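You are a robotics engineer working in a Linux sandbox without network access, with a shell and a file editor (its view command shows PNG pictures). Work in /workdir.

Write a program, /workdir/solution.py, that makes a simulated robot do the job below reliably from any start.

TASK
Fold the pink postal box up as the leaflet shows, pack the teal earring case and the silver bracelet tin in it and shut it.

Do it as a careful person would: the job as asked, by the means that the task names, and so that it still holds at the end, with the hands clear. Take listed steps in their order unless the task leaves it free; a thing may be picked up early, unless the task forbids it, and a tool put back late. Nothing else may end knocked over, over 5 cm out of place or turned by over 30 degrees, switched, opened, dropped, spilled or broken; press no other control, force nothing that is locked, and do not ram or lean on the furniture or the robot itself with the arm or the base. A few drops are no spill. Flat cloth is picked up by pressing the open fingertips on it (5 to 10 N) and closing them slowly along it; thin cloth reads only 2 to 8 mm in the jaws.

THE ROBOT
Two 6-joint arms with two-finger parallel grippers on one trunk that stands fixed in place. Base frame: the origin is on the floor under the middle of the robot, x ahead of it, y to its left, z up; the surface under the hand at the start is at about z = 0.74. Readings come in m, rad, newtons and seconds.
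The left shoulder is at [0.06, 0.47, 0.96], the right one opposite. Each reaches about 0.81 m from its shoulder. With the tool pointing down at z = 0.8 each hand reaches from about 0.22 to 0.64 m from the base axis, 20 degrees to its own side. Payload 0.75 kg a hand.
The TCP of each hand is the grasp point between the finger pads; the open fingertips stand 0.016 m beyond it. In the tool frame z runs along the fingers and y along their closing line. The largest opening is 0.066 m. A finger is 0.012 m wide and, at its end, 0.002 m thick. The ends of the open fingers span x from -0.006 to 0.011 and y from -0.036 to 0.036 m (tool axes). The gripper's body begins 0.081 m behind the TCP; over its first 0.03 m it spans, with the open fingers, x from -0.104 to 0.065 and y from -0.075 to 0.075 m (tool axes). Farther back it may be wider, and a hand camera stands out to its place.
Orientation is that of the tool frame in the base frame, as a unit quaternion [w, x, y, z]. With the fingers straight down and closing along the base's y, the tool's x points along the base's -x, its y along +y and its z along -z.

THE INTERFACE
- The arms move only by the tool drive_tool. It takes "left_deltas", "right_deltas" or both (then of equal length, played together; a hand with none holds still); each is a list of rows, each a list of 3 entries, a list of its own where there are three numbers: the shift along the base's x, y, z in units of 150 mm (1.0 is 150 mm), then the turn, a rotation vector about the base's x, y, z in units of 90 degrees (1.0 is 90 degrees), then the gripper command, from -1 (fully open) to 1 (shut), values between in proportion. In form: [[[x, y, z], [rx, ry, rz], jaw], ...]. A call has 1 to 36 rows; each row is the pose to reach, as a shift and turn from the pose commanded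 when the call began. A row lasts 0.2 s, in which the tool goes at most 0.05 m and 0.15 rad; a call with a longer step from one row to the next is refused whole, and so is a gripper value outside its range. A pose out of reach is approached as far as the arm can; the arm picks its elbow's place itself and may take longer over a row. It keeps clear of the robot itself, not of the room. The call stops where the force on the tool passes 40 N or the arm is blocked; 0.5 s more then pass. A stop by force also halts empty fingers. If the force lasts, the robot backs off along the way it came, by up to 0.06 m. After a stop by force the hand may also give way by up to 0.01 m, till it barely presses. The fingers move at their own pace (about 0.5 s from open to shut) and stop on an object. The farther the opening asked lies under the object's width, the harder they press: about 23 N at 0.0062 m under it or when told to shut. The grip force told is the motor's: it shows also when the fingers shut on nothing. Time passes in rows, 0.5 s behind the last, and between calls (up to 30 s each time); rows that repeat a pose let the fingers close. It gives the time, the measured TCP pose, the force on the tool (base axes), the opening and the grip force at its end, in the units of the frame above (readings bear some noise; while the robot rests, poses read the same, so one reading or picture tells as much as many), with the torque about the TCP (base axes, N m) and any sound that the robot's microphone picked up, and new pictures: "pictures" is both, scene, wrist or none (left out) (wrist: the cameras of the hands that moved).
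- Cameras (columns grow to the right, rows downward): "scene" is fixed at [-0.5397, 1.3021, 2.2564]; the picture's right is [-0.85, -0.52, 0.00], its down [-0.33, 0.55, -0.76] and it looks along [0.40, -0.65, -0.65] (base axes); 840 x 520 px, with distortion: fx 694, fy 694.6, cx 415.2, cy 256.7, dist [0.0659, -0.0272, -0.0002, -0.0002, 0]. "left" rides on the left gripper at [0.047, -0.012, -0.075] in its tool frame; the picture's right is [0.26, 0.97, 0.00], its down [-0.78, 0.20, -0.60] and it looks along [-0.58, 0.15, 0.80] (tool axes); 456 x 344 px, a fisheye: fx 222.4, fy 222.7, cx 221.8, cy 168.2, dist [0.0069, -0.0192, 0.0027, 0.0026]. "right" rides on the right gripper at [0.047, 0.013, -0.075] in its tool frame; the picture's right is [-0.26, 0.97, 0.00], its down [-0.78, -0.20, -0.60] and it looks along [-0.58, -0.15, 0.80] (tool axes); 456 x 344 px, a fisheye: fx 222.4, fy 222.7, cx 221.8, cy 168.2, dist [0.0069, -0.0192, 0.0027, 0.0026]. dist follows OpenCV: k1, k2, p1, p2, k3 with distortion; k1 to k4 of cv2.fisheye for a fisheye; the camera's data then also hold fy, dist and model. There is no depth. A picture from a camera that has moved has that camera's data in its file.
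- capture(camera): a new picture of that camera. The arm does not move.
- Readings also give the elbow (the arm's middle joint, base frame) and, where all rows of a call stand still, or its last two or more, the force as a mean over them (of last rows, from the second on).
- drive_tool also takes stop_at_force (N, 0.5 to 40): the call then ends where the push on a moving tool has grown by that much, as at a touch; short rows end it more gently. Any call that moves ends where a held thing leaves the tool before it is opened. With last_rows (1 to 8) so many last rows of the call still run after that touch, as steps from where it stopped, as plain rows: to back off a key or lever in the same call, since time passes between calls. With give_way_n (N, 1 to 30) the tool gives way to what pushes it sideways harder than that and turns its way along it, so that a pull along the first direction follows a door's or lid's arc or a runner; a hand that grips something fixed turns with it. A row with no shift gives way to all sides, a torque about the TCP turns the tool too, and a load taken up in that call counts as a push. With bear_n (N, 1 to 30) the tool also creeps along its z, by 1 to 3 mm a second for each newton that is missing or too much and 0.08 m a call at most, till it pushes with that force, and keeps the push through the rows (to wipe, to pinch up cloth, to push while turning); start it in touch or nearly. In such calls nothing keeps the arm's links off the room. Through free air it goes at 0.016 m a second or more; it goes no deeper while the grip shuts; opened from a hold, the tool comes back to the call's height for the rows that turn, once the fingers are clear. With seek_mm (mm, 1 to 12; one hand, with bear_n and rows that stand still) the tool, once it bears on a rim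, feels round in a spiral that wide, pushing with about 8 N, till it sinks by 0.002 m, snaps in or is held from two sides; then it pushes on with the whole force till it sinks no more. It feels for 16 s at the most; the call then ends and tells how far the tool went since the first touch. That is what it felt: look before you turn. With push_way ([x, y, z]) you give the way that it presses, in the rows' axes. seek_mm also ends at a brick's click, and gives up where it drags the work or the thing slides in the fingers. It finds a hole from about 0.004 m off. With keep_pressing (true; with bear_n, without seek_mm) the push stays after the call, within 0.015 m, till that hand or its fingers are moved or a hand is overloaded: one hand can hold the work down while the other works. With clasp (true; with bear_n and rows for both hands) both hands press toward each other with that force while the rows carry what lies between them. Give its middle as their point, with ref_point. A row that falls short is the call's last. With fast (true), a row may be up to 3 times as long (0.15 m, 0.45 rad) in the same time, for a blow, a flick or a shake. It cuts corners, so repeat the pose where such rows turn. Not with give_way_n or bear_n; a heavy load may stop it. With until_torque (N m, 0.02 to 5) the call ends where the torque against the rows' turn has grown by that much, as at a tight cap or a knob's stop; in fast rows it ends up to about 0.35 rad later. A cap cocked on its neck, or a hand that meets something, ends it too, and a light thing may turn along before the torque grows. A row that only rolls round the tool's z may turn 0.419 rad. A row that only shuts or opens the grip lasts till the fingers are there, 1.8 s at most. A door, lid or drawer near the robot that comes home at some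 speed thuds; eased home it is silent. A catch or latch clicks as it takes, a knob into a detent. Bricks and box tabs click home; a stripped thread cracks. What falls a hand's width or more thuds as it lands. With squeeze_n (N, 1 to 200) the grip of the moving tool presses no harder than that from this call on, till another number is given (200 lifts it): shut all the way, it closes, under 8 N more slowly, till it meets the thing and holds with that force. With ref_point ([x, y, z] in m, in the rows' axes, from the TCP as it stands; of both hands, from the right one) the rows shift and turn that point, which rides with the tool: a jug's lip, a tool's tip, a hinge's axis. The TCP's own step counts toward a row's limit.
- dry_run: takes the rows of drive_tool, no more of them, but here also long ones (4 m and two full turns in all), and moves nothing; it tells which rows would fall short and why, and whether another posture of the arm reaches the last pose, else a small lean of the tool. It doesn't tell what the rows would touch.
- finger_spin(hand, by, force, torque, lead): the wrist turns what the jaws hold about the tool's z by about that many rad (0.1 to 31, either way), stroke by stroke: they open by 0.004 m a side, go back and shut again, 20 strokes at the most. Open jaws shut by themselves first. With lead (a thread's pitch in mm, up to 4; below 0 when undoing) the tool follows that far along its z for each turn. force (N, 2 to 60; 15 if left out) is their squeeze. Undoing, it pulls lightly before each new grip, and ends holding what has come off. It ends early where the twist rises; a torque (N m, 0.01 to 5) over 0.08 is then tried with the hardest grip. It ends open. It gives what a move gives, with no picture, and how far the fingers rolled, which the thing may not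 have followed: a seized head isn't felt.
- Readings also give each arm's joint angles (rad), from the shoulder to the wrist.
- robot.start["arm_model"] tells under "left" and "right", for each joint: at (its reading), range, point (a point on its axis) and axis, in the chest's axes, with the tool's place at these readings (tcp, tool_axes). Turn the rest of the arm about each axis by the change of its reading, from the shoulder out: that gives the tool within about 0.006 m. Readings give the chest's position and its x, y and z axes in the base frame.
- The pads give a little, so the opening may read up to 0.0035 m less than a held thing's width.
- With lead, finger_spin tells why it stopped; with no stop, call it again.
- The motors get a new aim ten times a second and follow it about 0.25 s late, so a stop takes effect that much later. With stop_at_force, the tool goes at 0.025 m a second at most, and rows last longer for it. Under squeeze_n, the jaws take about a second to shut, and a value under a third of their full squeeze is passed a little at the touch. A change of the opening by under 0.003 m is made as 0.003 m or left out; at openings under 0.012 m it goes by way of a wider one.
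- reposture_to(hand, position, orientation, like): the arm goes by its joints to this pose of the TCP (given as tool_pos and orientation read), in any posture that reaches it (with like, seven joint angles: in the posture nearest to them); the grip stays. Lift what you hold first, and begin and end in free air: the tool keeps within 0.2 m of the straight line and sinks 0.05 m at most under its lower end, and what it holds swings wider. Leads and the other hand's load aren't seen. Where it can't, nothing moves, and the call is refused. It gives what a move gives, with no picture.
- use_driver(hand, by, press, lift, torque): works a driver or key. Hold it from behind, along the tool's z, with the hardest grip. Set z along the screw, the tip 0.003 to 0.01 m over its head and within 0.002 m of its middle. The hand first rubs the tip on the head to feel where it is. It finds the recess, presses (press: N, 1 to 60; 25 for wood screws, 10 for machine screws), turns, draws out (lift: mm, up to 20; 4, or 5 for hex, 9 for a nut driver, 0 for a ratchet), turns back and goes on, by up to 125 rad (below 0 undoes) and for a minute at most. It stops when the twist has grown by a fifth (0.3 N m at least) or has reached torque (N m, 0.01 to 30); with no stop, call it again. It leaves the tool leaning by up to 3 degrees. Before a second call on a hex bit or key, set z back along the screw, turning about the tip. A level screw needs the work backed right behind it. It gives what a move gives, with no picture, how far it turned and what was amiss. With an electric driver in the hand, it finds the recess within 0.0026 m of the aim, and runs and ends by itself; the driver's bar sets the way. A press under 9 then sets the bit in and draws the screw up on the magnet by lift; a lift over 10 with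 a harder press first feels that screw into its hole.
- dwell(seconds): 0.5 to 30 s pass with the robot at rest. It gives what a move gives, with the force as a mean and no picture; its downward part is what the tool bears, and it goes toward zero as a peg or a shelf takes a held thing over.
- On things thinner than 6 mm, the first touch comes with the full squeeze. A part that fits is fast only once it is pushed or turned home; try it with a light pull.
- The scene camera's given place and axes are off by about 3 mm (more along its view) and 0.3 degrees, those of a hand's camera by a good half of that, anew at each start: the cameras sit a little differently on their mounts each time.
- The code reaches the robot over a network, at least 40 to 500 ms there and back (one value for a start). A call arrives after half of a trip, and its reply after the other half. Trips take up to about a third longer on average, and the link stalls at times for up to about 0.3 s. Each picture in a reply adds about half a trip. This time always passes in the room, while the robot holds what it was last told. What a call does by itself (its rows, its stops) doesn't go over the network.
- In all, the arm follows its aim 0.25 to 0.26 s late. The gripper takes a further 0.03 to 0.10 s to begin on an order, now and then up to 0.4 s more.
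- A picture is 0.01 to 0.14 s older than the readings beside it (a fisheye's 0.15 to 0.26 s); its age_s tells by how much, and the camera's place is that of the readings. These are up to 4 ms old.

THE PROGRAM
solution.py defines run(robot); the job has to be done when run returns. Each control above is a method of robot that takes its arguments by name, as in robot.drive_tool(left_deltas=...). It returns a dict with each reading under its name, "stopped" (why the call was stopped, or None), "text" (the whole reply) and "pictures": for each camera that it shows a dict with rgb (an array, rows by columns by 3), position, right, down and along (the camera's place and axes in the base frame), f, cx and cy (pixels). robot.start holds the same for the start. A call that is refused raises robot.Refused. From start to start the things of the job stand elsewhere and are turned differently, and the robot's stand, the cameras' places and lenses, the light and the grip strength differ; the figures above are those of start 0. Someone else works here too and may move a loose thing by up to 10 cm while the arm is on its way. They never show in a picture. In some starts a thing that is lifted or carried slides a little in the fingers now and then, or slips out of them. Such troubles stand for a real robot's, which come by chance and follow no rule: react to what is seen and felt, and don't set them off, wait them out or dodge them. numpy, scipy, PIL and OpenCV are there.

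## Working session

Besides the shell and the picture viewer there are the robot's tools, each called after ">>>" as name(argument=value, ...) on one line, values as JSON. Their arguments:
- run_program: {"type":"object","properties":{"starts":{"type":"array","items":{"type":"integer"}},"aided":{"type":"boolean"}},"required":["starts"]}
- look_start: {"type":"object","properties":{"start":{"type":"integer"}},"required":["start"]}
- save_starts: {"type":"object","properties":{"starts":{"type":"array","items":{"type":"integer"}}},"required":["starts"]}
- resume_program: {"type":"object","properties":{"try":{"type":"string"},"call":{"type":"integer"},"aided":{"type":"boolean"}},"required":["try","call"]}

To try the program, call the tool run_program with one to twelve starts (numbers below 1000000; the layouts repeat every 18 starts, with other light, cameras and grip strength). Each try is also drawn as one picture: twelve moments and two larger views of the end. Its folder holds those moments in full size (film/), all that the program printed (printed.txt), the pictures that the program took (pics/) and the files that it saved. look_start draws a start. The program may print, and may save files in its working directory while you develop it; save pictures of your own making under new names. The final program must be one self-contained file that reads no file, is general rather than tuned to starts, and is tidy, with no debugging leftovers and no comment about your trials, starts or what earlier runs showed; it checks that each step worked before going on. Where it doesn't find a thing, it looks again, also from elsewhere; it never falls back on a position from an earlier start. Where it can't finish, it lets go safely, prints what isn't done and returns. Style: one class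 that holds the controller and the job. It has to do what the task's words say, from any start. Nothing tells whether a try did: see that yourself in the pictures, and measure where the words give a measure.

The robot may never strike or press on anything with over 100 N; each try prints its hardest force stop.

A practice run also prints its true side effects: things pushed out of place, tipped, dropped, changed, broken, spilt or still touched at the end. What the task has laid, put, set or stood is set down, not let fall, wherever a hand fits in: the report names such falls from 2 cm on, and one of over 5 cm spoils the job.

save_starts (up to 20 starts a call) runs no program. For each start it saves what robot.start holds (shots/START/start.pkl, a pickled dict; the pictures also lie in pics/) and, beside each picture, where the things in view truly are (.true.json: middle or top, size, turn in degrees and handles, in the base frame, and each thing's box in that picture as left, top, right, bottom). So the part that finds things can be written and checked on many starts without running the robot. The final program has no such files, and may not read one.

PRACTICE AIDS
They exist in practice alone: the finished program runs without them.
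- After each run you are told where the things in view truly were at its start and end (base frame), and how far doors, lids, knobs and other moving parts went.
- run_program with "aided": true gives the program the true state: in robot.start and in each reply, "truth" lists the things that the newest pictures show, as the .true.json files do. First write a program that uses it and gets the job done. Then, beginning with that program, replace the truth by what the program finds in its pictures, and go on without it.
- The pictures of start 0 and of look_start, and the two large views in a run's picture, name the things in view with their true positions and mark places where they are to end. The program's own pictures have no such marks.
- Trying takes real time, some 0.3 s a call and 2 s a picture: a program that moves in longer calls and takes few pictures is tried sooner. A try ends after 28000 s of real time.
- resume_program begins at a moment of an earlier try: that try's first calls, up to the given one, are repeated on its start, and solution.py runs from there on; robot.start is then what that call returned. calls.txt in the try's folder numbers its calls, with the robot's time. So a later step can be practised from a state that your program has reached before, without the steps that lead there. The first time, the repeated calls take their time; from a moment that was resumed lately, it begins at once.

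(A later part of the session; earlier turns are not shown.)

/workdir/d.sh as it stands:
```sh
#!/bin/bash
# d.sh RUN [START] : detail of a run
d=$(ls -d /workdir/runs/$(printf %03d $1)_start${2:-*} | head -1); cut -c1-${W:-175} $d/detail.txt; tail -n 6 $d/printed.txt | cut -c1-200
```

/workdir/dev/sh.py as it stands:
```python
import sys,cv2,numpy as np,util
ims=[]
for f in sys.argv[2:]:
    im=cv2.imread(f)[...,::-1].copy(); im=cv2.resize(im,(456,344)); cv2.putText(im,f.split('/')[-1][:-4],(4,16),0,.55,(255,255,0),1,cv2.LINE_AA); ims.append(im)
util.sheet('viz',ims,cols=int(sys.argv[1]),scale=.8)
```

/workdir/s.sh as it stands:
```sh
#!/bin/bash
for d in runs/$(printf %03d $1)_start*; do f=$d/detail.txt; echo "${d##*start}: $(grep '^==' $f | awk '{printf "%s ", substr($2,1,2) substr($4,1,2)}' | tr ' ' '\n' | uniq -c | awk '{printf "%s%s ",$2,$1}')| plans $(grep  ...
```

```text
truly, at the start (base frame, m): pink postal box middle [0.318, 0.14, 0.741], turned -131.0 degrees; teal earring case middle [0.663, -0.146, 0.757], turned 71.0 degrees; pink postal box inside top [0.32, 0.139, 0.743], turned -131.0 degrees; silver bracelet tin middle [0.581, -0.108, 0.757], turned 65.0 degrees; pink postal box left side middle [0.394, 0.228, 0.741], turned to -0.0 degrees (shut 90.0, open 0.0); pink postal box left back ear middle [0.46, 0.17, 0.741], turned to 0.0 degrees (shut 90.0, open 0.0); pink postal box back wall middle [0.387, 0.081, 0.741], turned to -0.0 degrees (shut 90.0, open 0.0); pink postal box left front ear middle [0.327, 0.285, 0.741], turned to -0.0 degrees (shut 90.0, open 0.0); pink postal box front wall middle [0.25, 0.199, 0.741], turned to -0.0 degrees (shut 90.0, open 0.0); pink postal box left lid wing middle [0.521, 0.101, 0.741], turned to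 0.0 degrees (shut 90.0, open 0.0); pink postal box lid middle [0.452, 0.025, 0.741], turned to -0.0 degrees (shut 90.0, open 0.0); pink postal box wall top middle [0.225, 0.221, 0.741], turned to -0.0 degrees (shut 90.0, open 0.0); pink postal box right side middle [0.243, 0.053, 0.741], turned to -0.0 degrees (shut 90.0, open 0.0); pink postal box right back ear middle [0.309, -0.005, 0.741], turned to 0.0 degrees (shut 90.0, open 0.0); pink postal box inner wall middle [0.201, 0.241, 0.741], turned to -0.0 degrees (shut 90.0, open 0.0); pink postal box right front ear middle [0.177, 0.11, 0.741], turned to -0.0 degrees (shut 90.0, open 0.0)
truly, at the end (base frame, m): pink postal box inside top [0.325, 0.128, 0.743], turned -163.0 degrees; pink postal box wall top middle [0.308, 0.186, 0.801], turned to 72.7 degrees (shut 90.0, open 0.0); pink postal box front wall middle [0.307, 0.189, 0.771], turned to 89.8 degrees (shut 90.0, open 0.0); pink postal box inner wall middle [0.309, 0.182, 0.773], turned to 106.3 degrees (shut 90.0, open 0.0); pink postal box lid flap middle [0.31, 0.178, 0.769], turned to 84.6 degrees (shut 90.0, open 0.0); pink postal box lid middle [0.327, 0.123, 0.796], turned to 95.2 degrees (shut 90.0, open 0.0); pink postal box left side middle [0.408, 0.155, 0.771], turned to 89.9 degrees (shut 90.0, open 0.0); leaflet middle [0.638, 0.293, 0.873], turned -57.0 degrees; pink postal box right lid wing middle [0.249, 0.102, 0.775], turned to 92.8 degrees (shut 90.0, open 0.0); pink postal box right side middle [0.242, 0.105, 0.771], turned to 89.9 degrees (shut 90.0, open 0.0)
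truly, parts that move: pink postal box left side turns from 90 (shut) to 0 (open) degrees: -0 at the start, -0 to 159.8 on the way, 89.9 at the end; pink postal box left back ear turns from 90 (shut) to 0 (open) degrees: 0 at the start, -73.6 to 155.3 on the way, 89.5 at the end; pink postal box back wall turns from 90 (shut) to 0 (open) degrees: -0 at the start, -1.1 to 90.5 on the way, 88 at the end; pink postal box left front ear turns from 90 (shut) to 0 (open) degrees: -0 at the start, -73.6 to 151 on the way, 89.6 at the end; pink postal box front wall turns from 90 (shut) to 0 (open) degrees: -0 at the start, -0.1 to 90.5 on the way, 89.8 at the end; pink postal box left lid wing turns from 90 (shut) to 0 (open) degrees: 0 at the start, 0 to 169.2 on the way, 97.6 at the end; pink postal box lid turns from 90 (shut) to 0 (open) degrees: -0 at the start, -1 to 95.3 on the way, 95.2 at the end; pink postal box wall top turns from 90 (shut) to 0 (open) degrees: -0 at the start, -0.1 to 80.5 on the way, 72.7 at the end
The box is folded, packed and shut.

start 86: the program ran to its end; ended at 1553 s after 539 calls; force stops 0; side effects: none; picture: runs/106_start86/film.png
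truly, at the start (base frame, m): pink postal box middle [0.341, 0.102, 0.741], turned -156.0 degrees; teal earring case middle [0.666, -0.165, 0.757], turned 180.0 degrees; pink postal box inside top [0.342, 0.101, 0.743], turned -156.0 degrees; silver bracelet tin middle [0.656, -0.255, 0.757], turned 174.0 degrees; pink postal box front wall middle [0.303, 0.185, 0.741], turned to -0.0 degrees (shut 90.0, open 0.0); pink postal box wall top middle [0.29, 0.214, 0.741], turned to -0.0 degrees (shut 90.0, open 0.0); pink postal box left side middle [0.446, 0.15, 0.741], turned to -0.0 degrees (shut 90.0, open 0.0); pink postal box inner wall middle [0.277, 0.243, 0.741], turned to -0.0 degrees (shut 90.0, open 0.0); pink postal box right side middle [0.236, 0.054, 0.741], turned to -0.0 degrees (shut 90.0, open 0.0); pink postal box back wall middle [0.378, 0.02, 0.741], turned to -0.0 degrees (shut 90.0, open 0.0); pink postal box left front ear middle [0.41, 0.23, 0.741], turned to -0.0 degrees (shut 90.0, open 0.0); pink postal box right front ear middle [0.199, 0.134, 0.741], turned to -0.0 degrees (shut 90.0, open 0.0); pink postal box left back ear middle [0.482, 0.07, 0.741], turned to 0.0 degrees (shut 90.0, open 0.0); pink postal box right back ear middle [0.272, -0.025, 0.741], turned to 0.0 degrees (shut 90.0, open 0.0); pink postal box lid middle [0.414, -0.058, 0.741], turned to -0.0 degrees (shut 90.0, open 0.0); pink postal box left lid wing middle [0.509, -0.018, 0.741], turned to 0.0 degrees (shut 90.0, open 0.0)
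truly, at the end (base frame, m): pink postal box inside top [0.39, 0.021, 0.743], turned 23.0 degrees; leaflet middle [0.572, 0.36, 0.873], turned -41.0 degrees
truly, parts that move: pink postal box front wall turns from 90 (shut) to 0 (open) degrees: -0 at the start, -0.1 to 90.5 on the way, 89.6 at the end; pink postal box wall top turns from 90 (shut) to 0 (open) degrees: -0 at the start, -0 to 97.3 on the way, 83.3 at the end; pink postal box left side turns from 90 (shut) to 0 (open) degrees: -0 at the start, -0 to 158.4 on the way, 90.2 at the end; pink postal box inner wall turns from 90 (shut) to 0 (open) degrees: -0 at the start, -0 to 110.1 on the way, 96 at the end; pink postal box right side turns from 90 (shut) to 0 (open) degrees: -0 at the start, -0 to 153.5 on the way, 90.6 at the end; pink postal box back wall turns from 90 (shut) to 0 (open) degrees: -0 at the start, -0.9 to 90.5 on the way, 88 at the end; pink postal box left front ear turns from 90 (shut) to 0 (open) degrees: -0 at the start, -69.4 to 152.2 on the way, 89.6 at the end; pink postal box right front ear turns from 90 (shut) to 0 (open) degrees: -0 at the start, -53 to 151.4 on the way, 89.6 at the end
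The box is folded, packed and shut.

start 87: the program ran to its end; ended at 1608 s after 520 calls; force stops 0; side effects: none; picture: runs/106_start87/film.png
truly, at the start (base frame, m): pink postal box middle [0.323, 0.171, 0.741], turned -121.0 degrees; teal earring case middle [0.662, -0.156, 0.757], turned 74.0 degrees; pink postal box inside top [0.325, 0.17, 0.743], turned -121.0 degrees; silver bracelet tin middle [0.579, -0.122, 0.757], turned 68.0 degrees; pink postal box back wall middle [0.401, 0.125, 0.741], turned to -0.0 degrees (shut 90.0, open 0.0); pink postal box right side middle [0.264, 0.072, 0.741], turned to -0.0 degrees (shut 90.0, open 0.0); pink postal box right back ear middle [0.34, 0.027, 0.741], turned to 0.0 degrees (shut 90.0, open 0.0); pink postal box front wall middle [0.245, 0.218, 0.741], turned to -0.0 degrees (shut 90.0, open 0.0); pink postal box lid middle [0.475, 0.081, 0.741], turned to -0.0 degrees (shut 90.0, open 0.0); pink postal box right front ear middle [0.189, 0.117, 0.741], turned to -0.0 degrees (shut 90.0, open 0.0); pink postal box left side middle [0.383, 0.271, 0.741], turned to -0.0 degrees (shut 90.0, open 0.0); pink postal box right lid wing middle [0.425, -0.009, 0.741], turned to 0.0 degrees (shut 90.0, open 0.0); pink postal box left back ear middle [0.458, 0.226, 0.741], turned to 0.0 degrees (shut 90.0, open 0.0); pink postal box wall top middle [0.218, 0.234, 0.741], turned to -0.0 degrees (shut 90.0, open 0.0); pink postal box inner wall middle [0.19, 0.251, 0.741], turned to -0.0 degrees (shut 90.0, open 0.0); pink postal box left front ear middle [0.307, 0.315, 0.741], turned to -0.0 degrees (shut 90.0, open 0.0)
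truly, at the end (base frame, m): pink postal box inside top [0.404, -0.012, 0.743], turned -147.0 degrees
truly, parts that move: pink postal box back wall turns from 90 (shut) to 0 (open) degrees: -0 at the start, -0.7 to 90.5 on the way, 88.1 at the end; pink postal box right side turns from 90 (shut) to 0 (open) degrees: -0 at the start, -0 to 156.1 on the way, 89.9 at the end; pink postal box right back ear turns from 90 (shut) to 0 (open) degrees: 0 at the start, -61.7 to 153.6 on the way, 89.5 at the end; pink postal box front wall turns from 90 (shut) to 0 (open) degrees: -0 at the start, -0 to 90.5 on the way, 89.6 at the end; pink postal box lid turns from 90 (shut) to 0 (open) degrees: -0 at the start, -0.7 to 95.4 on the way, 95.3 at the end; pink postal box right front ear turns from 90 (shut) to 0 (open) degrees: -0 at the start, -61.7 to 155.7 on the way, 89.6 at the end; pink postal box left side turns from 90 (shut) to 0 (open) degrees: -0 at the start, -0 to 154 on the way, 89.9 at the end; pink postal box right lid wing turns from 90 (shut) to 0 (open) degrees: 0 at the start, -0.1 to 172 on the way, 101.9 at the end
The box is folded, packed and shut.
```

```bash
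cd /workdir; ./s.sh 106; ./d.sh 106 78 | head -48 | tr '\n' '|' | sed 's/  sight//g'; cd dev; python3 sh.py 4 $(ls ../runs/106_start78/pics/*_left.png | sed -n '2,5p;8,9p') $(ls ../runs/106_start78/pics/*_right.png | sed -n '2,5p;7,8p')
```

```text
58: rasi2 tuea4 liin1 loin1 rawi2 rafl1 raba1 paea1 pabr1 shli1 | plans 3.2 3.2 | slides 11 | END 534 t 1716.8 real 962
70: rasi2 tuea4 liin1 loin1 rawi2 rafl1 raba1 paea1 pabr1 | plans 3.4 | slides 9 | 
71: rasi2 tuea4 liin1 loin1 rawi2 rafl1 raba1 paea1 pabr3 shli3 | plans 3.4 3.8 | slides 19 | END 777 t 2310.1 real 1288
72: rasi2 tuea4 liin1 loin1 rawi2 rafl1 raba1 paea1 pabr1 shli1 | plans 4.2 4.0 | slides 8 | END 497 t 1401.3 real 780
74: rasi2 tuea4 liin1 loin1 rawi2 rafl1 raba1 paea1 pabr1 shli1 | plans 4.0 | slides 6 | END 501 t 1508.6 real 883
78: | plans | slides 0 | END 220 t 912.8 real 362
82: rasi2 tuea4 liin1 loin1 rawi2 rafl1 raba1 paea1 pabr1 shli5 | plans 5.7 | slides 13 | END 693 t 2031.9 real 1149
83: rasi2 tuea4 liin1 loin1 rawi2 rafl1 raba1 paea1 pabr1 shli1 | plans 4.2 3.7 | slides 11 | END 536 t 1561.7 real 919
84: rasi2 tuea4 liin1 loin1 rawi2 rafl1 raba1 paea1 pabr1 shli1 | plans 3.8 | slides 9 | END 496 t 1420.1 real 846
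85: rasi2 tuea4 liin1 loin3 rawi2 rafl1 raba1 paea1 pabr1 shli1 | plans 3.1 4.1 4.2 3.2 | slides 9 | END 653 t 1915.2 real 1039
86: rasi2 tuea4 liin1 loin1 rawi2 rafl1 raba1 paea1 pabr1 shli1 | plans | slides 9 | END 539 t 1552.5 real 847
87: rasi2 tuea4 liin1 loin1 rawi2 rafl1 raba1 paea1 pabr1 shli1 | plans 4.3 3.3 | slides 10 | END 520 t 1607.9 real 895
 l 0.27 26| r 0.38 18| l 0.09 15| r 0.13 13| l 0.12 17| r 0.17 18| l 0.20 19| r 0.32 25|calib #6 rms nan box -34,8,0,-33.5 l 0.0,0.0,0.0,0.0,0.0,0.0 r 0.0,0.0,0.0,0.0,0.0,0.0|pad 0.615,-0.160 0.41 leaflet 0.648,0.294,-48 0.46| l 0.26 41| l 0.16 22| l 0.18 24| l 0.21 34| l 0.11 10| l 0.15 16| l 0.35 59| r 0.12 13| r 0.10 14| r 0.14 14| r 0.20 23| r 0.13 21| r 0.11 13| r 0.11 15| l 0.23 34| l 0.12 11| l 0.22 34| l 0.10 8| l 0.24 28| l 0.14 15| l 0.32 59| r 0.16 19| r 0.09 9| r 0.30 37| r 0.13 9| r 0.19 22| r 0.21 27| r 0.09 13| l 0.21 32| l 0.12 11| l 0.19 30| l 0.10 8| l 0.25 28| l 0.14 15| l 0.34 62| r 0.15 19| r 0.12 15| r 0.26 33|
```

View /workdir/pics/viz.png

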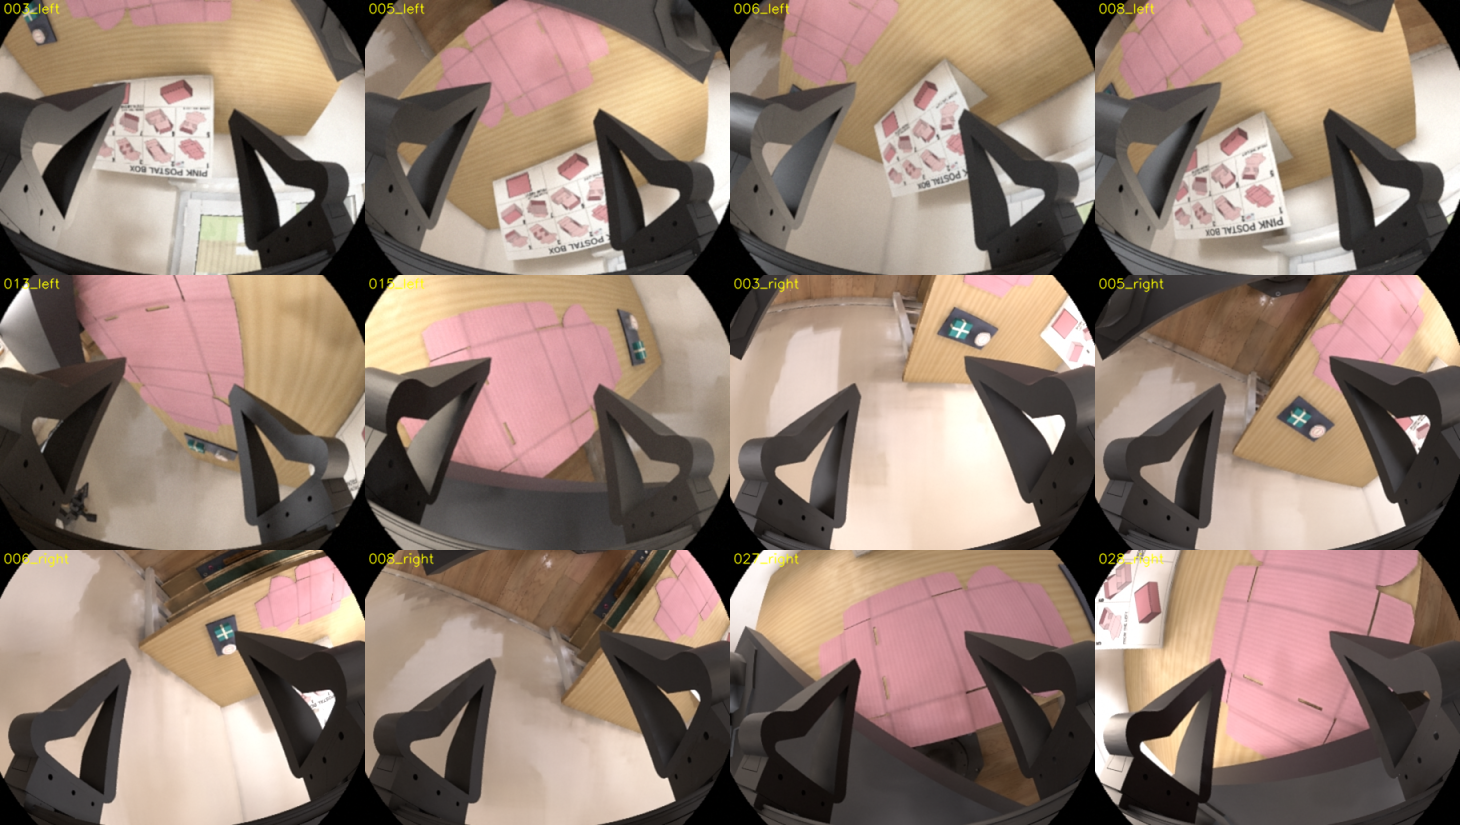

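```bash
cd /workdir; wc -l src/*; cat src/a_wmatch.py; cat src/e_look.py
```

```text
   227 src/a_head.py
   201 src/a_view.py
    43 src/a_wmatch.py
   229 src/b_arm.py
   219 src/c_plan.py
   318 src/d_fold.py
   260 src/e_look.py
   160 src/e_pack.py
   118 src/e_shut.py
   117 src/f_job.py
     4 src/z_run.py
  1896 total
def oblong(x, y, a, b, z=0.):
    return np.array([(x + u * a / 2, y + v * b / 2, z) for u, v in ((-1, -1), (1, -1), (1, 1), (-1, 1))])


# The things to be packed, from above: the yaws to try, and qualities of the pixels with the pieces that have them.
CIRCLE = turn(EZ, np.arange(0, 360, 15))[..., 0]
ITEMS = {
    'earring case': (np.arange(0, 90, 2), [
        (lambda view: view.teal, [oblong(x, y, .023, .023) for x, y in product((-.0155, .0155), repeat=2)])]),
    'bracelet tin': ([0], [
        (lambda view: 1.5 * view.pale + .6 * view.white - view.teal, [CIRCLE * ITEM_WIDTH / 2]),
        (lambda view: 4 * np.maximum(view.red, 0), [oblong(x, y, .004, .004) for x, y, _ in CIRCLE * .019])])}


def match(views, layers, middle, span, yaws, cell, rim, eye=100 * EZ):
    """Find a shape from above. A layer is a quality of the pixels, a height, and the convex pieces that have that
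    quality; they are seen from 'eye', which is given from the shape. Returns the pose and the contrast to the rim."""
    radius = max(np.hypot(*piece[:, :2].T).max() + piece[:, 2].max() for *_, pieces in layers for piece in pieces)
    size = int((radius + rim) / cell) + 1
    axes = [m + np.arange(-(s // cell) - size, s // cell + size + 1) * cell for m, s in zip(middle, np.resize(span, 2))]
    grid, maps = np.stack(np.meshgrid(*axes, [0.], indexing='ij'), -1)[:, :, 0], []
    for quality, height, _ in layers:
        seen = sum(view.read(np.dstack([quality(view), np.ones_like(view.red)]) * (1 - view.hidden[..., None]),
                             view.project(grid + EZ * height)) for view in views)
        maps.append(seen[..., 0] / (seen[..., 1] + .2))
    disc, best = cv2.getStructuringElement(cv2.MORPH_ELLIPSE, (2 * int(rim / cell) + 1,) * 2), (-np.inf,)
    for yaw in yaws:
        score = 0
        for image, (*_, pieces) in zip(maps, layers):
            inside = np.zeros((2 * size + 1,) * 2, np.uint8)
            for piece in pieces:
                P = piece @ rot(EZ * yaw).T
                P = eye[:2] + (P[:, :2] - eye[:2]) * eye[2] / np.maximum(eye[2] - P[:, 2:], .4 * eye[2])
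                cv2.fillConvexPoly(inside, cv2.convexHull(np.int32((P[:, ::-1] / cell + size) * 16)), 1, shift=4)
            ring = cv2.dilate(inside, disc) - inside
            template = np.float32(inside / max(inside.sum(), 1) - ring / max(ring.sum(), 1))
            score = score + cv2.matchTemplate(image, template, cv2.TM_CCORR)
        i, j = np.unravel_index(score.argmax(), score.shape)
        if score[i, j] > best[0]:
            best = score[i, j], pose(grid[i + size, j + size] + EZ * TABLE, rot(EZ * yaw))
    return best[1], best[0] / len(layers)



    # ---------------------------------------------------------------- seeing

    def camera(self, h, q, c=None):
        c = self.calib[h] if c is None else c
        return self.true_pose(h, q, c) @ self.mount[h] @ nudge(c[14:])

    def view(self, h):
        """What hand h's camera shows now, with the robot masked out."""
        pic = (self.now.get('pictures') or {}).get(h) or self.call('capture', camera=h)['pictures'][h]
        q, g = self.ik(h, camera_pose(pic) @ inv(self.mount[h])), OTHER[h]
        view = View(pic, self.camera(h, q), h, q)
        finger = FINGER + EY * self.now[h + '_grip_width'] / 2
        fingers = [apply(self.true_pose(h, q), finger * [1, k, 1]) for k in (1, -1)]
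        balls = list(zip(*self.balls(g, self.tool(g), self.now[g + '_grip_width'])))
        balls += [((PLATFORM[1][0] - x, y, np.mean(PLATFORM, 0)[2]), .025)
                  for x in (.025, .06, .1) for y in np.arange(-.6, .61, .025)]
        if self.load:
            balls.append((apply(self.tool(self.load.hand) @ inv(self.load.grip), EZ * ITEM_HEIGHT / 2), .032))
        view.hide_robot(fingers, *map(np.array, zip(*balls)))
        return view

    @staticmethod
    def match_box(views, angles, middle, span, yaws, cell):
        pieces = [apply(f, o) for f, o in zip(panel_frames(angles).values(), FINE_OUTLINES)]
        return match(views, [(lambda view: view.card, TABLE, pieces)], middle, span, yaws, cell, .03,
                     views[0].T[:3, 3] - [*middle, TABLE])

    def match_near(self, view, angles, span, turns):
        yaws = heading(self.box) + np.radians(np.linspace(-turns, turns, max(17, turns // 2)))
        return self.match_box([view], angles, self.box[:2, 3], span, yaws, .004)[0]

    @staticmethod
    def match_leaflet(views):
        """The leaflet is known by its rows of pink drawings and its foot, whose middle is its place."""
        rows = ((.045, (-.1, .1), .07), (.135, (-.15, -.05, .05, .15), .055), (.215, (-.15, -.05, .05, .15), .055))
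        layers = [(lambda view: view.card, TABLE + v * np.cos(LEAFLET_LEAN),
                   [oblong(u, v * np.sin(LEAFLET_LEAN), size, .035) for u in us]) for v, us, size in rows]
        layers.append((lambda view: -2 * view.wood, TABLE, [oblong(0, .03, LEAFLET[0], .06)]))
        return match(views, layers, (.55, 0), (.4, .65), np.radians(np.arange(-180, 0, 3)), .007, .025)

    @staticmethod
    def match_pad(views):
        layers = [(quality, TABLE + PAD[2], [oblong(0, 0, *PAD[:2])])
                  for quality in (lambda view: np.where(view.dark, 1, -view.wood), lambda view: view.teal)]
        return match(views, layers, (.55, 0), (.33, .65), np.radians(np.arange(0, 180, 4)), .005, .025)

    @staticmethod
    def match_desk(views):
        rim = [oblong(k * DESK[0], 0, .008, DESK[1]) for k in (-.5, .5)]
        rim += [oblong(0, k * DESK[1], DESK[0], .008) for k in (-.5, .5)]
        yaws = np.radians(np.arange(-60, 61))
        return match(views, [(View.edginess, TABLE, rim)], (.6, 0), (.25, .45), yaws, .007, .025)

    def survey(self):
        """Find the blank, the leaflet and the pad, and learn the arms' errors from views of the blank."""
        self.sync({h: self.ik(h, raised(T, max(0, 1.08 - T[2, 3]))) for h in HANDS for T in [self.reading(h)]})
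        views = []
        for gazes in (((.3, .22, 20, 28), (.28, .19, 0, 0), (.3, .42, -25, 20), (.3, .42, 0, 0)),
                      ((.36, .45, 40, 10), (.4, .3, -50, 0), (.22, .25, -10, -8), (.3, .42, -10, 35))):
            for x, y, yaw, tilt in gazes:
                aims = {h: pose((x, -s * y, 1.1), turn(EZ, -s * yaw) @ turn(-EY, tilt) @ DOWN) for h, s in SIDE.items()}
                self.play({h: self.swing(h, [self.ik(h, T)], OPEN) for h, T in aims.items()}, pictures='wrist')
                views += [self.view(h) for h in HANDS]
            yaws = np.radians(np.arange(0, 360, 5))
            self.box, contrast = self.match_box(views, self.angles, (.45, 0), (.3, .55), yaws, .008)
            if contrast > .5 and self.match_pad(views)[1] > .25 and self.match_leaflet(views)[1] > .25:
                break
        if contrast < .3:
            raise Stuck('the blank is not to be seen')
        self.calibrate([sighting for view in views for sighting in self.sight(view, .006)])
        self.mark_out(views, .035)
        self.study()
        known = self.mark_out(views, .008)
        desk, contrast = self.match_desk(views + [view for view, *_ in self.sightings.pop()[1]])
        self.note('desk', desk[:2, 3].round(3), np.degrees(heading(desk)).round(), round(contrast, 2))
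        if contrast > .05 and (np.abs(apply(inv(desk), known))[:, :2] < np.divide(DESK, 2) + .015).all():
            self.desk = ConvexHull(np.r_[known, apply(desk, oblong(0, 0, *np.subtract(DESK, .05)))][:, :2]).equations
        for view in views[-2:]:
            self.lens[view.hand], view.cover = view, view.hidden

    def mark_out(self, views, margin):
        """Note what the hands and the box must keep off. Returns points that must be on the desk."""
        for view in views:
            view.T = self.camera(view.hand, view.q)
        (self.pad, _), (leaflet, contrast) = self.match_pad(views), self.match_leaflet(views)
        self.note('marks', self.pad, _, leaflet, contrast)
        self.blocks['pad'] = self.pad, -np.r_[PAD[:2], 0] / 2 - margin / 2, np.r_[PAD[:2], .054] / 2 + margin / 2
        corners = [apply(self.box, oblong(0, 0, .19, .14)), apply(self.box, np.outer((-.13, .17), EY)),
                   apply(self.pad, oblong(0, 0, *PAD[:2]))]
        if contrast > .2:
            half = LEAFLET[0] / 2
            self.blocks['leaflet'] = leaflet @ pose(R=rot(-EX * LEAFLET_LEAN)), \
                np.array([-half, 0, 0]) - margin, np.array([half, .17, LEAFLET[1]]) + margin
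            corners.append(apply(leaflet, oblong(0, .05, 2 * half, .1)))
        self.desk = ConvexHull(np.concatenate(corners)[:, :2]).equations
        return np.concatenate(corners)

    def viewpoints(self, target, distances):
        """Hand poses (box frame) whose camera has the target in the clear part of its picture."""
        around = range(0, 360, 30)
        tilt, azimuth, roll, distance = np.array(list(product((5, 20, 35, 50), around, around, distances))).T
        R = turn(EZ, azimuth) @ turn(EY, tilt) @ DOWN @ turn(EZ, roll)
        T = pose(target - R @ unit([-.35, 0, 1]) * distance[:, None], R)
        widths = OPEN * np.array([1, 1, .55, .1])       # the narrow ones keep card from between the fingers
        task = self.task(np.stack([T] + [raised(T, -.03)] * 3, 1), np.zeros(len(T)), widths, [{}] * 4, 0)
        return task._replace(paths=task.paths[:, :2], widths=widths[:2])

    def study(self):
        """Calibrate on close views of the flat blank from postures that differ much; it must lie still meanwhile."""
        for _ in range(3):
            sightings, spots = [], self.viewpoints(np.array([0, .03, 0]), (.13, .16, .2))
            for h in HANDS:
                self.park(OTHER[h])
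                i, cost = self.ranked(h, self.box, spots)
                poses = self.box @ spots.paths[i[cost < cost[0] + 1], 0]
                q, chosen = self.ik(h, poses) * [2, 2, 2, 1, 1, .5], [0]
                for _ in range(6):
                    chosen.append(np.linalg.norm(q[:, None] - q[chosen], axis=2).min(1).argmax())
                for k in sorted(chosen, key=lambda k: q[k, 5]):
                    self.travel(h, poses[k], OPEN, pictures='wrist')
                    sightings += self.sight(self.view(h), .004)
            if sightings:
                view, seen, _ = max(sightings[:4], key=lambda sighting: np.linalg.det(sighting[2]))
                self.travel(view.hand, self.true_pose(view.hand, view.q), OPEN, pictures='wrist')
                again = self.sight(self.view(view.hand), .004)
                shift = [gap(v.T @ inv(s), view.T @ inv(seen))[:2] for v, s, _ in again]
                self.note('still', shift, [s[0].hand[0] for s in sightings])
                if again and np.linalg.norm(shift) < .005:
                    return self.calibrate(sightings)
            for h in HANDS:
                self.park(h)
            self.box = self.match_box([self.view(h) for h in HANDS], self.angles, self.box[:2, 3], .15,
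                                      heading(self.box) + np.radians(np.arange(-45, 46, 3)), .006)[0]
        raise Stuck('the blank cannot be measured')

    def sight(self, view, off):
        """Where the flat blank shows a view's camera to have stood (box frame), and the weight of that."""
        doubt = np.r_[[1e-5] * (len(NAMES) + 2), [off] * 3, [6 * off] * 3]
        guesses = self.box, self.match_near(view, self.angles, .05, 9)
        fit = max((fit_box([view], box, self.angles, doubt) for box in guesses), key=SCORE)
        self.note('sight', view, fit)
        if fit.share < .6 or fit.count < 40:
            return []
        seen = inv(fit.box) @ fit.cameras[0]
        floor = np.array([.0007] * 3 + [.002] * 3) * max(1, seen[2, 3] / .25) ** 2
        spread = np.linalg.inv(fit.info[-6:, -6:] - .99 * np.diag(doubt[-6:] ** -2)) + np.diag(floor ** 2)
        return [(view, seen, np.linalg.inv(np.linalg.cholesky(spread)))]

    def calibrate(self, sightings):
        """Fit the errors of both arms, and the blank's place, to the sightings of this and of earlier places."""
        self.sightings.append((self.box, sightings))
        scale = np.r_[CALIB_DOUBT, CALIB_DOUBT, [.05, .05, .2] * len(self.sightings)]

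        def unpack(x):
            steps = (x * scale)[40:].reshape(-1, 3)
            boxes = [slid(box, step) for (box, _), step in zip(self.sightings, steps)]
            return dict(zip(HANDS, (x * scale)[:40].reshape(2, 20))), boxes

        def errors(x):
            calib, boxes = unpack(x)
            return np.concatenate([x] + [weight @ gap(self.camera(view.hand, view.q, calib[view.hand]), box @ seen)
                                         for box, (_, group) in zip(boxes, self.sightings)
                                         for view, seen, weight in group])

        fit = least_squares(errors, np.zeros(len(scale)), loss='soft_l1', f_scale=2, max_nfev=12)
        self.calib, boxes = unpack(fit.x)
        self.box = boxes[-1]
        self.note('calib', fit.fun[len(scale):])

    def doubt(self, slack, loose, views=0):
        """How far the box's place, its angles and the cameras may be off."""
        angles = [12 if name in loose else 2 if self.angles[name] and name not in self.locked else .01
                  for name in LINKS]
        return np.r_[slack, slack, 6 * slack, np.radians(angles), ([.0015] * 3 + [.007] * 3) * views]

    @staticmethod
    def try_angles(views, best, name, low, high, doubt):
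        for guess in np.linspace(low, high, int((high - low) / 20) + 2):
            if abs(guess - best.angles[name]) > 12:
                best = max(best, fit_box(views, best.box, {**best.angles, name: guess}, doubt), key=SCORE)
        return best

    def estimate(self, views, box, angles, slack, wary=False):
        """The box's pose and angles that fit the views best. Loose creases are tried over their whole range;
        so are, if wary, those that move a panel whose edges do not show where they should."""
        doubt = self.doubt(slack, self.loose, len(views))
        best = fit_box(views, box, angles, doubt)
        for name, (low, high) in self.loose.items():
            best = self.try_angles(views, best, name, low, high, doubt)
        for name in LINKS if wary and best.share > .5 else ():
            moved = [panel for panel in best.misfits if name in lineage(panel)]
            if moved and name not in self.locked:
                doubt = self.doubt(slack, [name, *moved, *self.loose], len(views))
                fit = self.try_angles(views, best, name, -30 * ('ear' in name), 100, doubt)
                self.note('wary', name, round(fit.score - best.score), round(fit.angles[name]))
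                best = fit if fit.score > best.score + 12 else best
        rolled = best.angles['top'] + best.angles['inner']       # two creases too close to be told apart
        best.angles.update(top=rolled / 2, inner=rolled / 2)
        return best

    def look(self, h, slack=.004):
        """Take the box's pose as hand h sees it; that cancels what is left of the arm's error."""
        view = self.view(h)
        fit = self.estimate([view], self.box, self.angles, slack)
        self.note('look', [view], fit)
        if fit.share < .55:
            other = self.estimate([view], self.match_near(view, self.angles, .13, 40), self.angles, .01)
            self.note('other', round(other.share, 2), round(other.score - fit.score), gap(other.box, self.box)[:2].round(3))
            better = other.share > fit.share + .15 and other.score > fit.score + 25
            missing = fit.share < .25 and fit.count > 40 * fit.share and len(self.mishaps[h]) < 2
            if missing or better and np.linalg.norm(gap(other.box, self.box)) > .015:
                raise Stuck('the box is not where it was')
        if fit.share > .3:
            self.box = view.T @ inv(fit.cameras[0]) @ fit.box
            self.angles.update({name: fit.angles[name] for name in self.loose})

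    def overlook(self, distances, hands):
        """Two views from where the box's place and its loose creases show best; from different sides if by one hand."""
        frames, known = box_frames(self.box, self.angles), np.diag(self.doubt(.002, self.loose) ** -2.)
        middles = {name: apply(f, o.mean(0)) for name, f, o in zip(NAMES, frames, FINE_OUTLINES)}
        target, views = np.mean([middles[name] for name in ['floor', *self.loose]], 0), []
        spots = self.viewpoints(apply(inv(self.box), target), distances)
        for h in hands:
            self.let_go(h)
        order = sorted(hands, key=lambda h: self.tool(h)[2, 3])
        for h in order[0], order[-1]:
            i, cost = (a[:500:8] for a in self.ranked(h, self.box, spots))
            poses, infos = self.box @ spots.paths[i, 0], []
            if h == order[-1]:
                approaches = np.stack([poses, raised(poses, .1)], 1)
                cost = cost + 4 * self.crowding(h, approaches, OPEN, OTHER[h], self.tool(OTHER[h])[None], OPEN)[:, 0]
            for view in views:
                alike = unit((poses @ self.mount[h])[:, :3, 3] - target) @ unit(view.T[:3, 3] - target)
                cost = cost + (np.maximum(0, alike - .6) / .25) ** 2
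            for T in poses:
                *_, ends, J, _ = self.lens[h].slopes(frames, T @ self.mount[h])
                infos.append(known + (J.T * np.where(ends, .1, .03)) @ J)
            k = np.argmax(np.linalg.slogdet(infos)[1] - 3 * cost - .4 * np.abs(self.ik(h, poses) - self.aim[h]).max(1))
            self.travel(h, poses[k], OPEN)
            known = infos[k]
            if len(hands) == 1:
                views.append(self.view(h))
        return views or [self.view(h) for h in hands]

    def inspect(self, slack=.008, hands=HANDS):
        """Measure the box's place and angles afresh; look again from farther off where it does not show as thought."""
        for distances, span, turns in (((.16, .21), .13, 40), ((.26, .31), .13, 40), ((.2, .36), .2, 180)):
            views = self.overlook(distances, hands)
            fit = self.estimate(views, self.box, self.angles, slack, True)
            if fit.share < .7:
                fit = max([fit] + [self.estimate(views, self.match_near(view, angles, span, turns), angles, .01, True)
                                   for view in views for angles in (self.angles, self.former)], key=SCORE)
            self.note('inspect', views, fit)
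            if fit.share > .4:
                self.box, self.angles = fit.box, {name: a if abs(a) > 2.5 else 0. for name, a in fit.angles.items()}
            if fit.share > .6:
                self.loose = {}
                return
        raise Stuck('the box cannot be made out')
```

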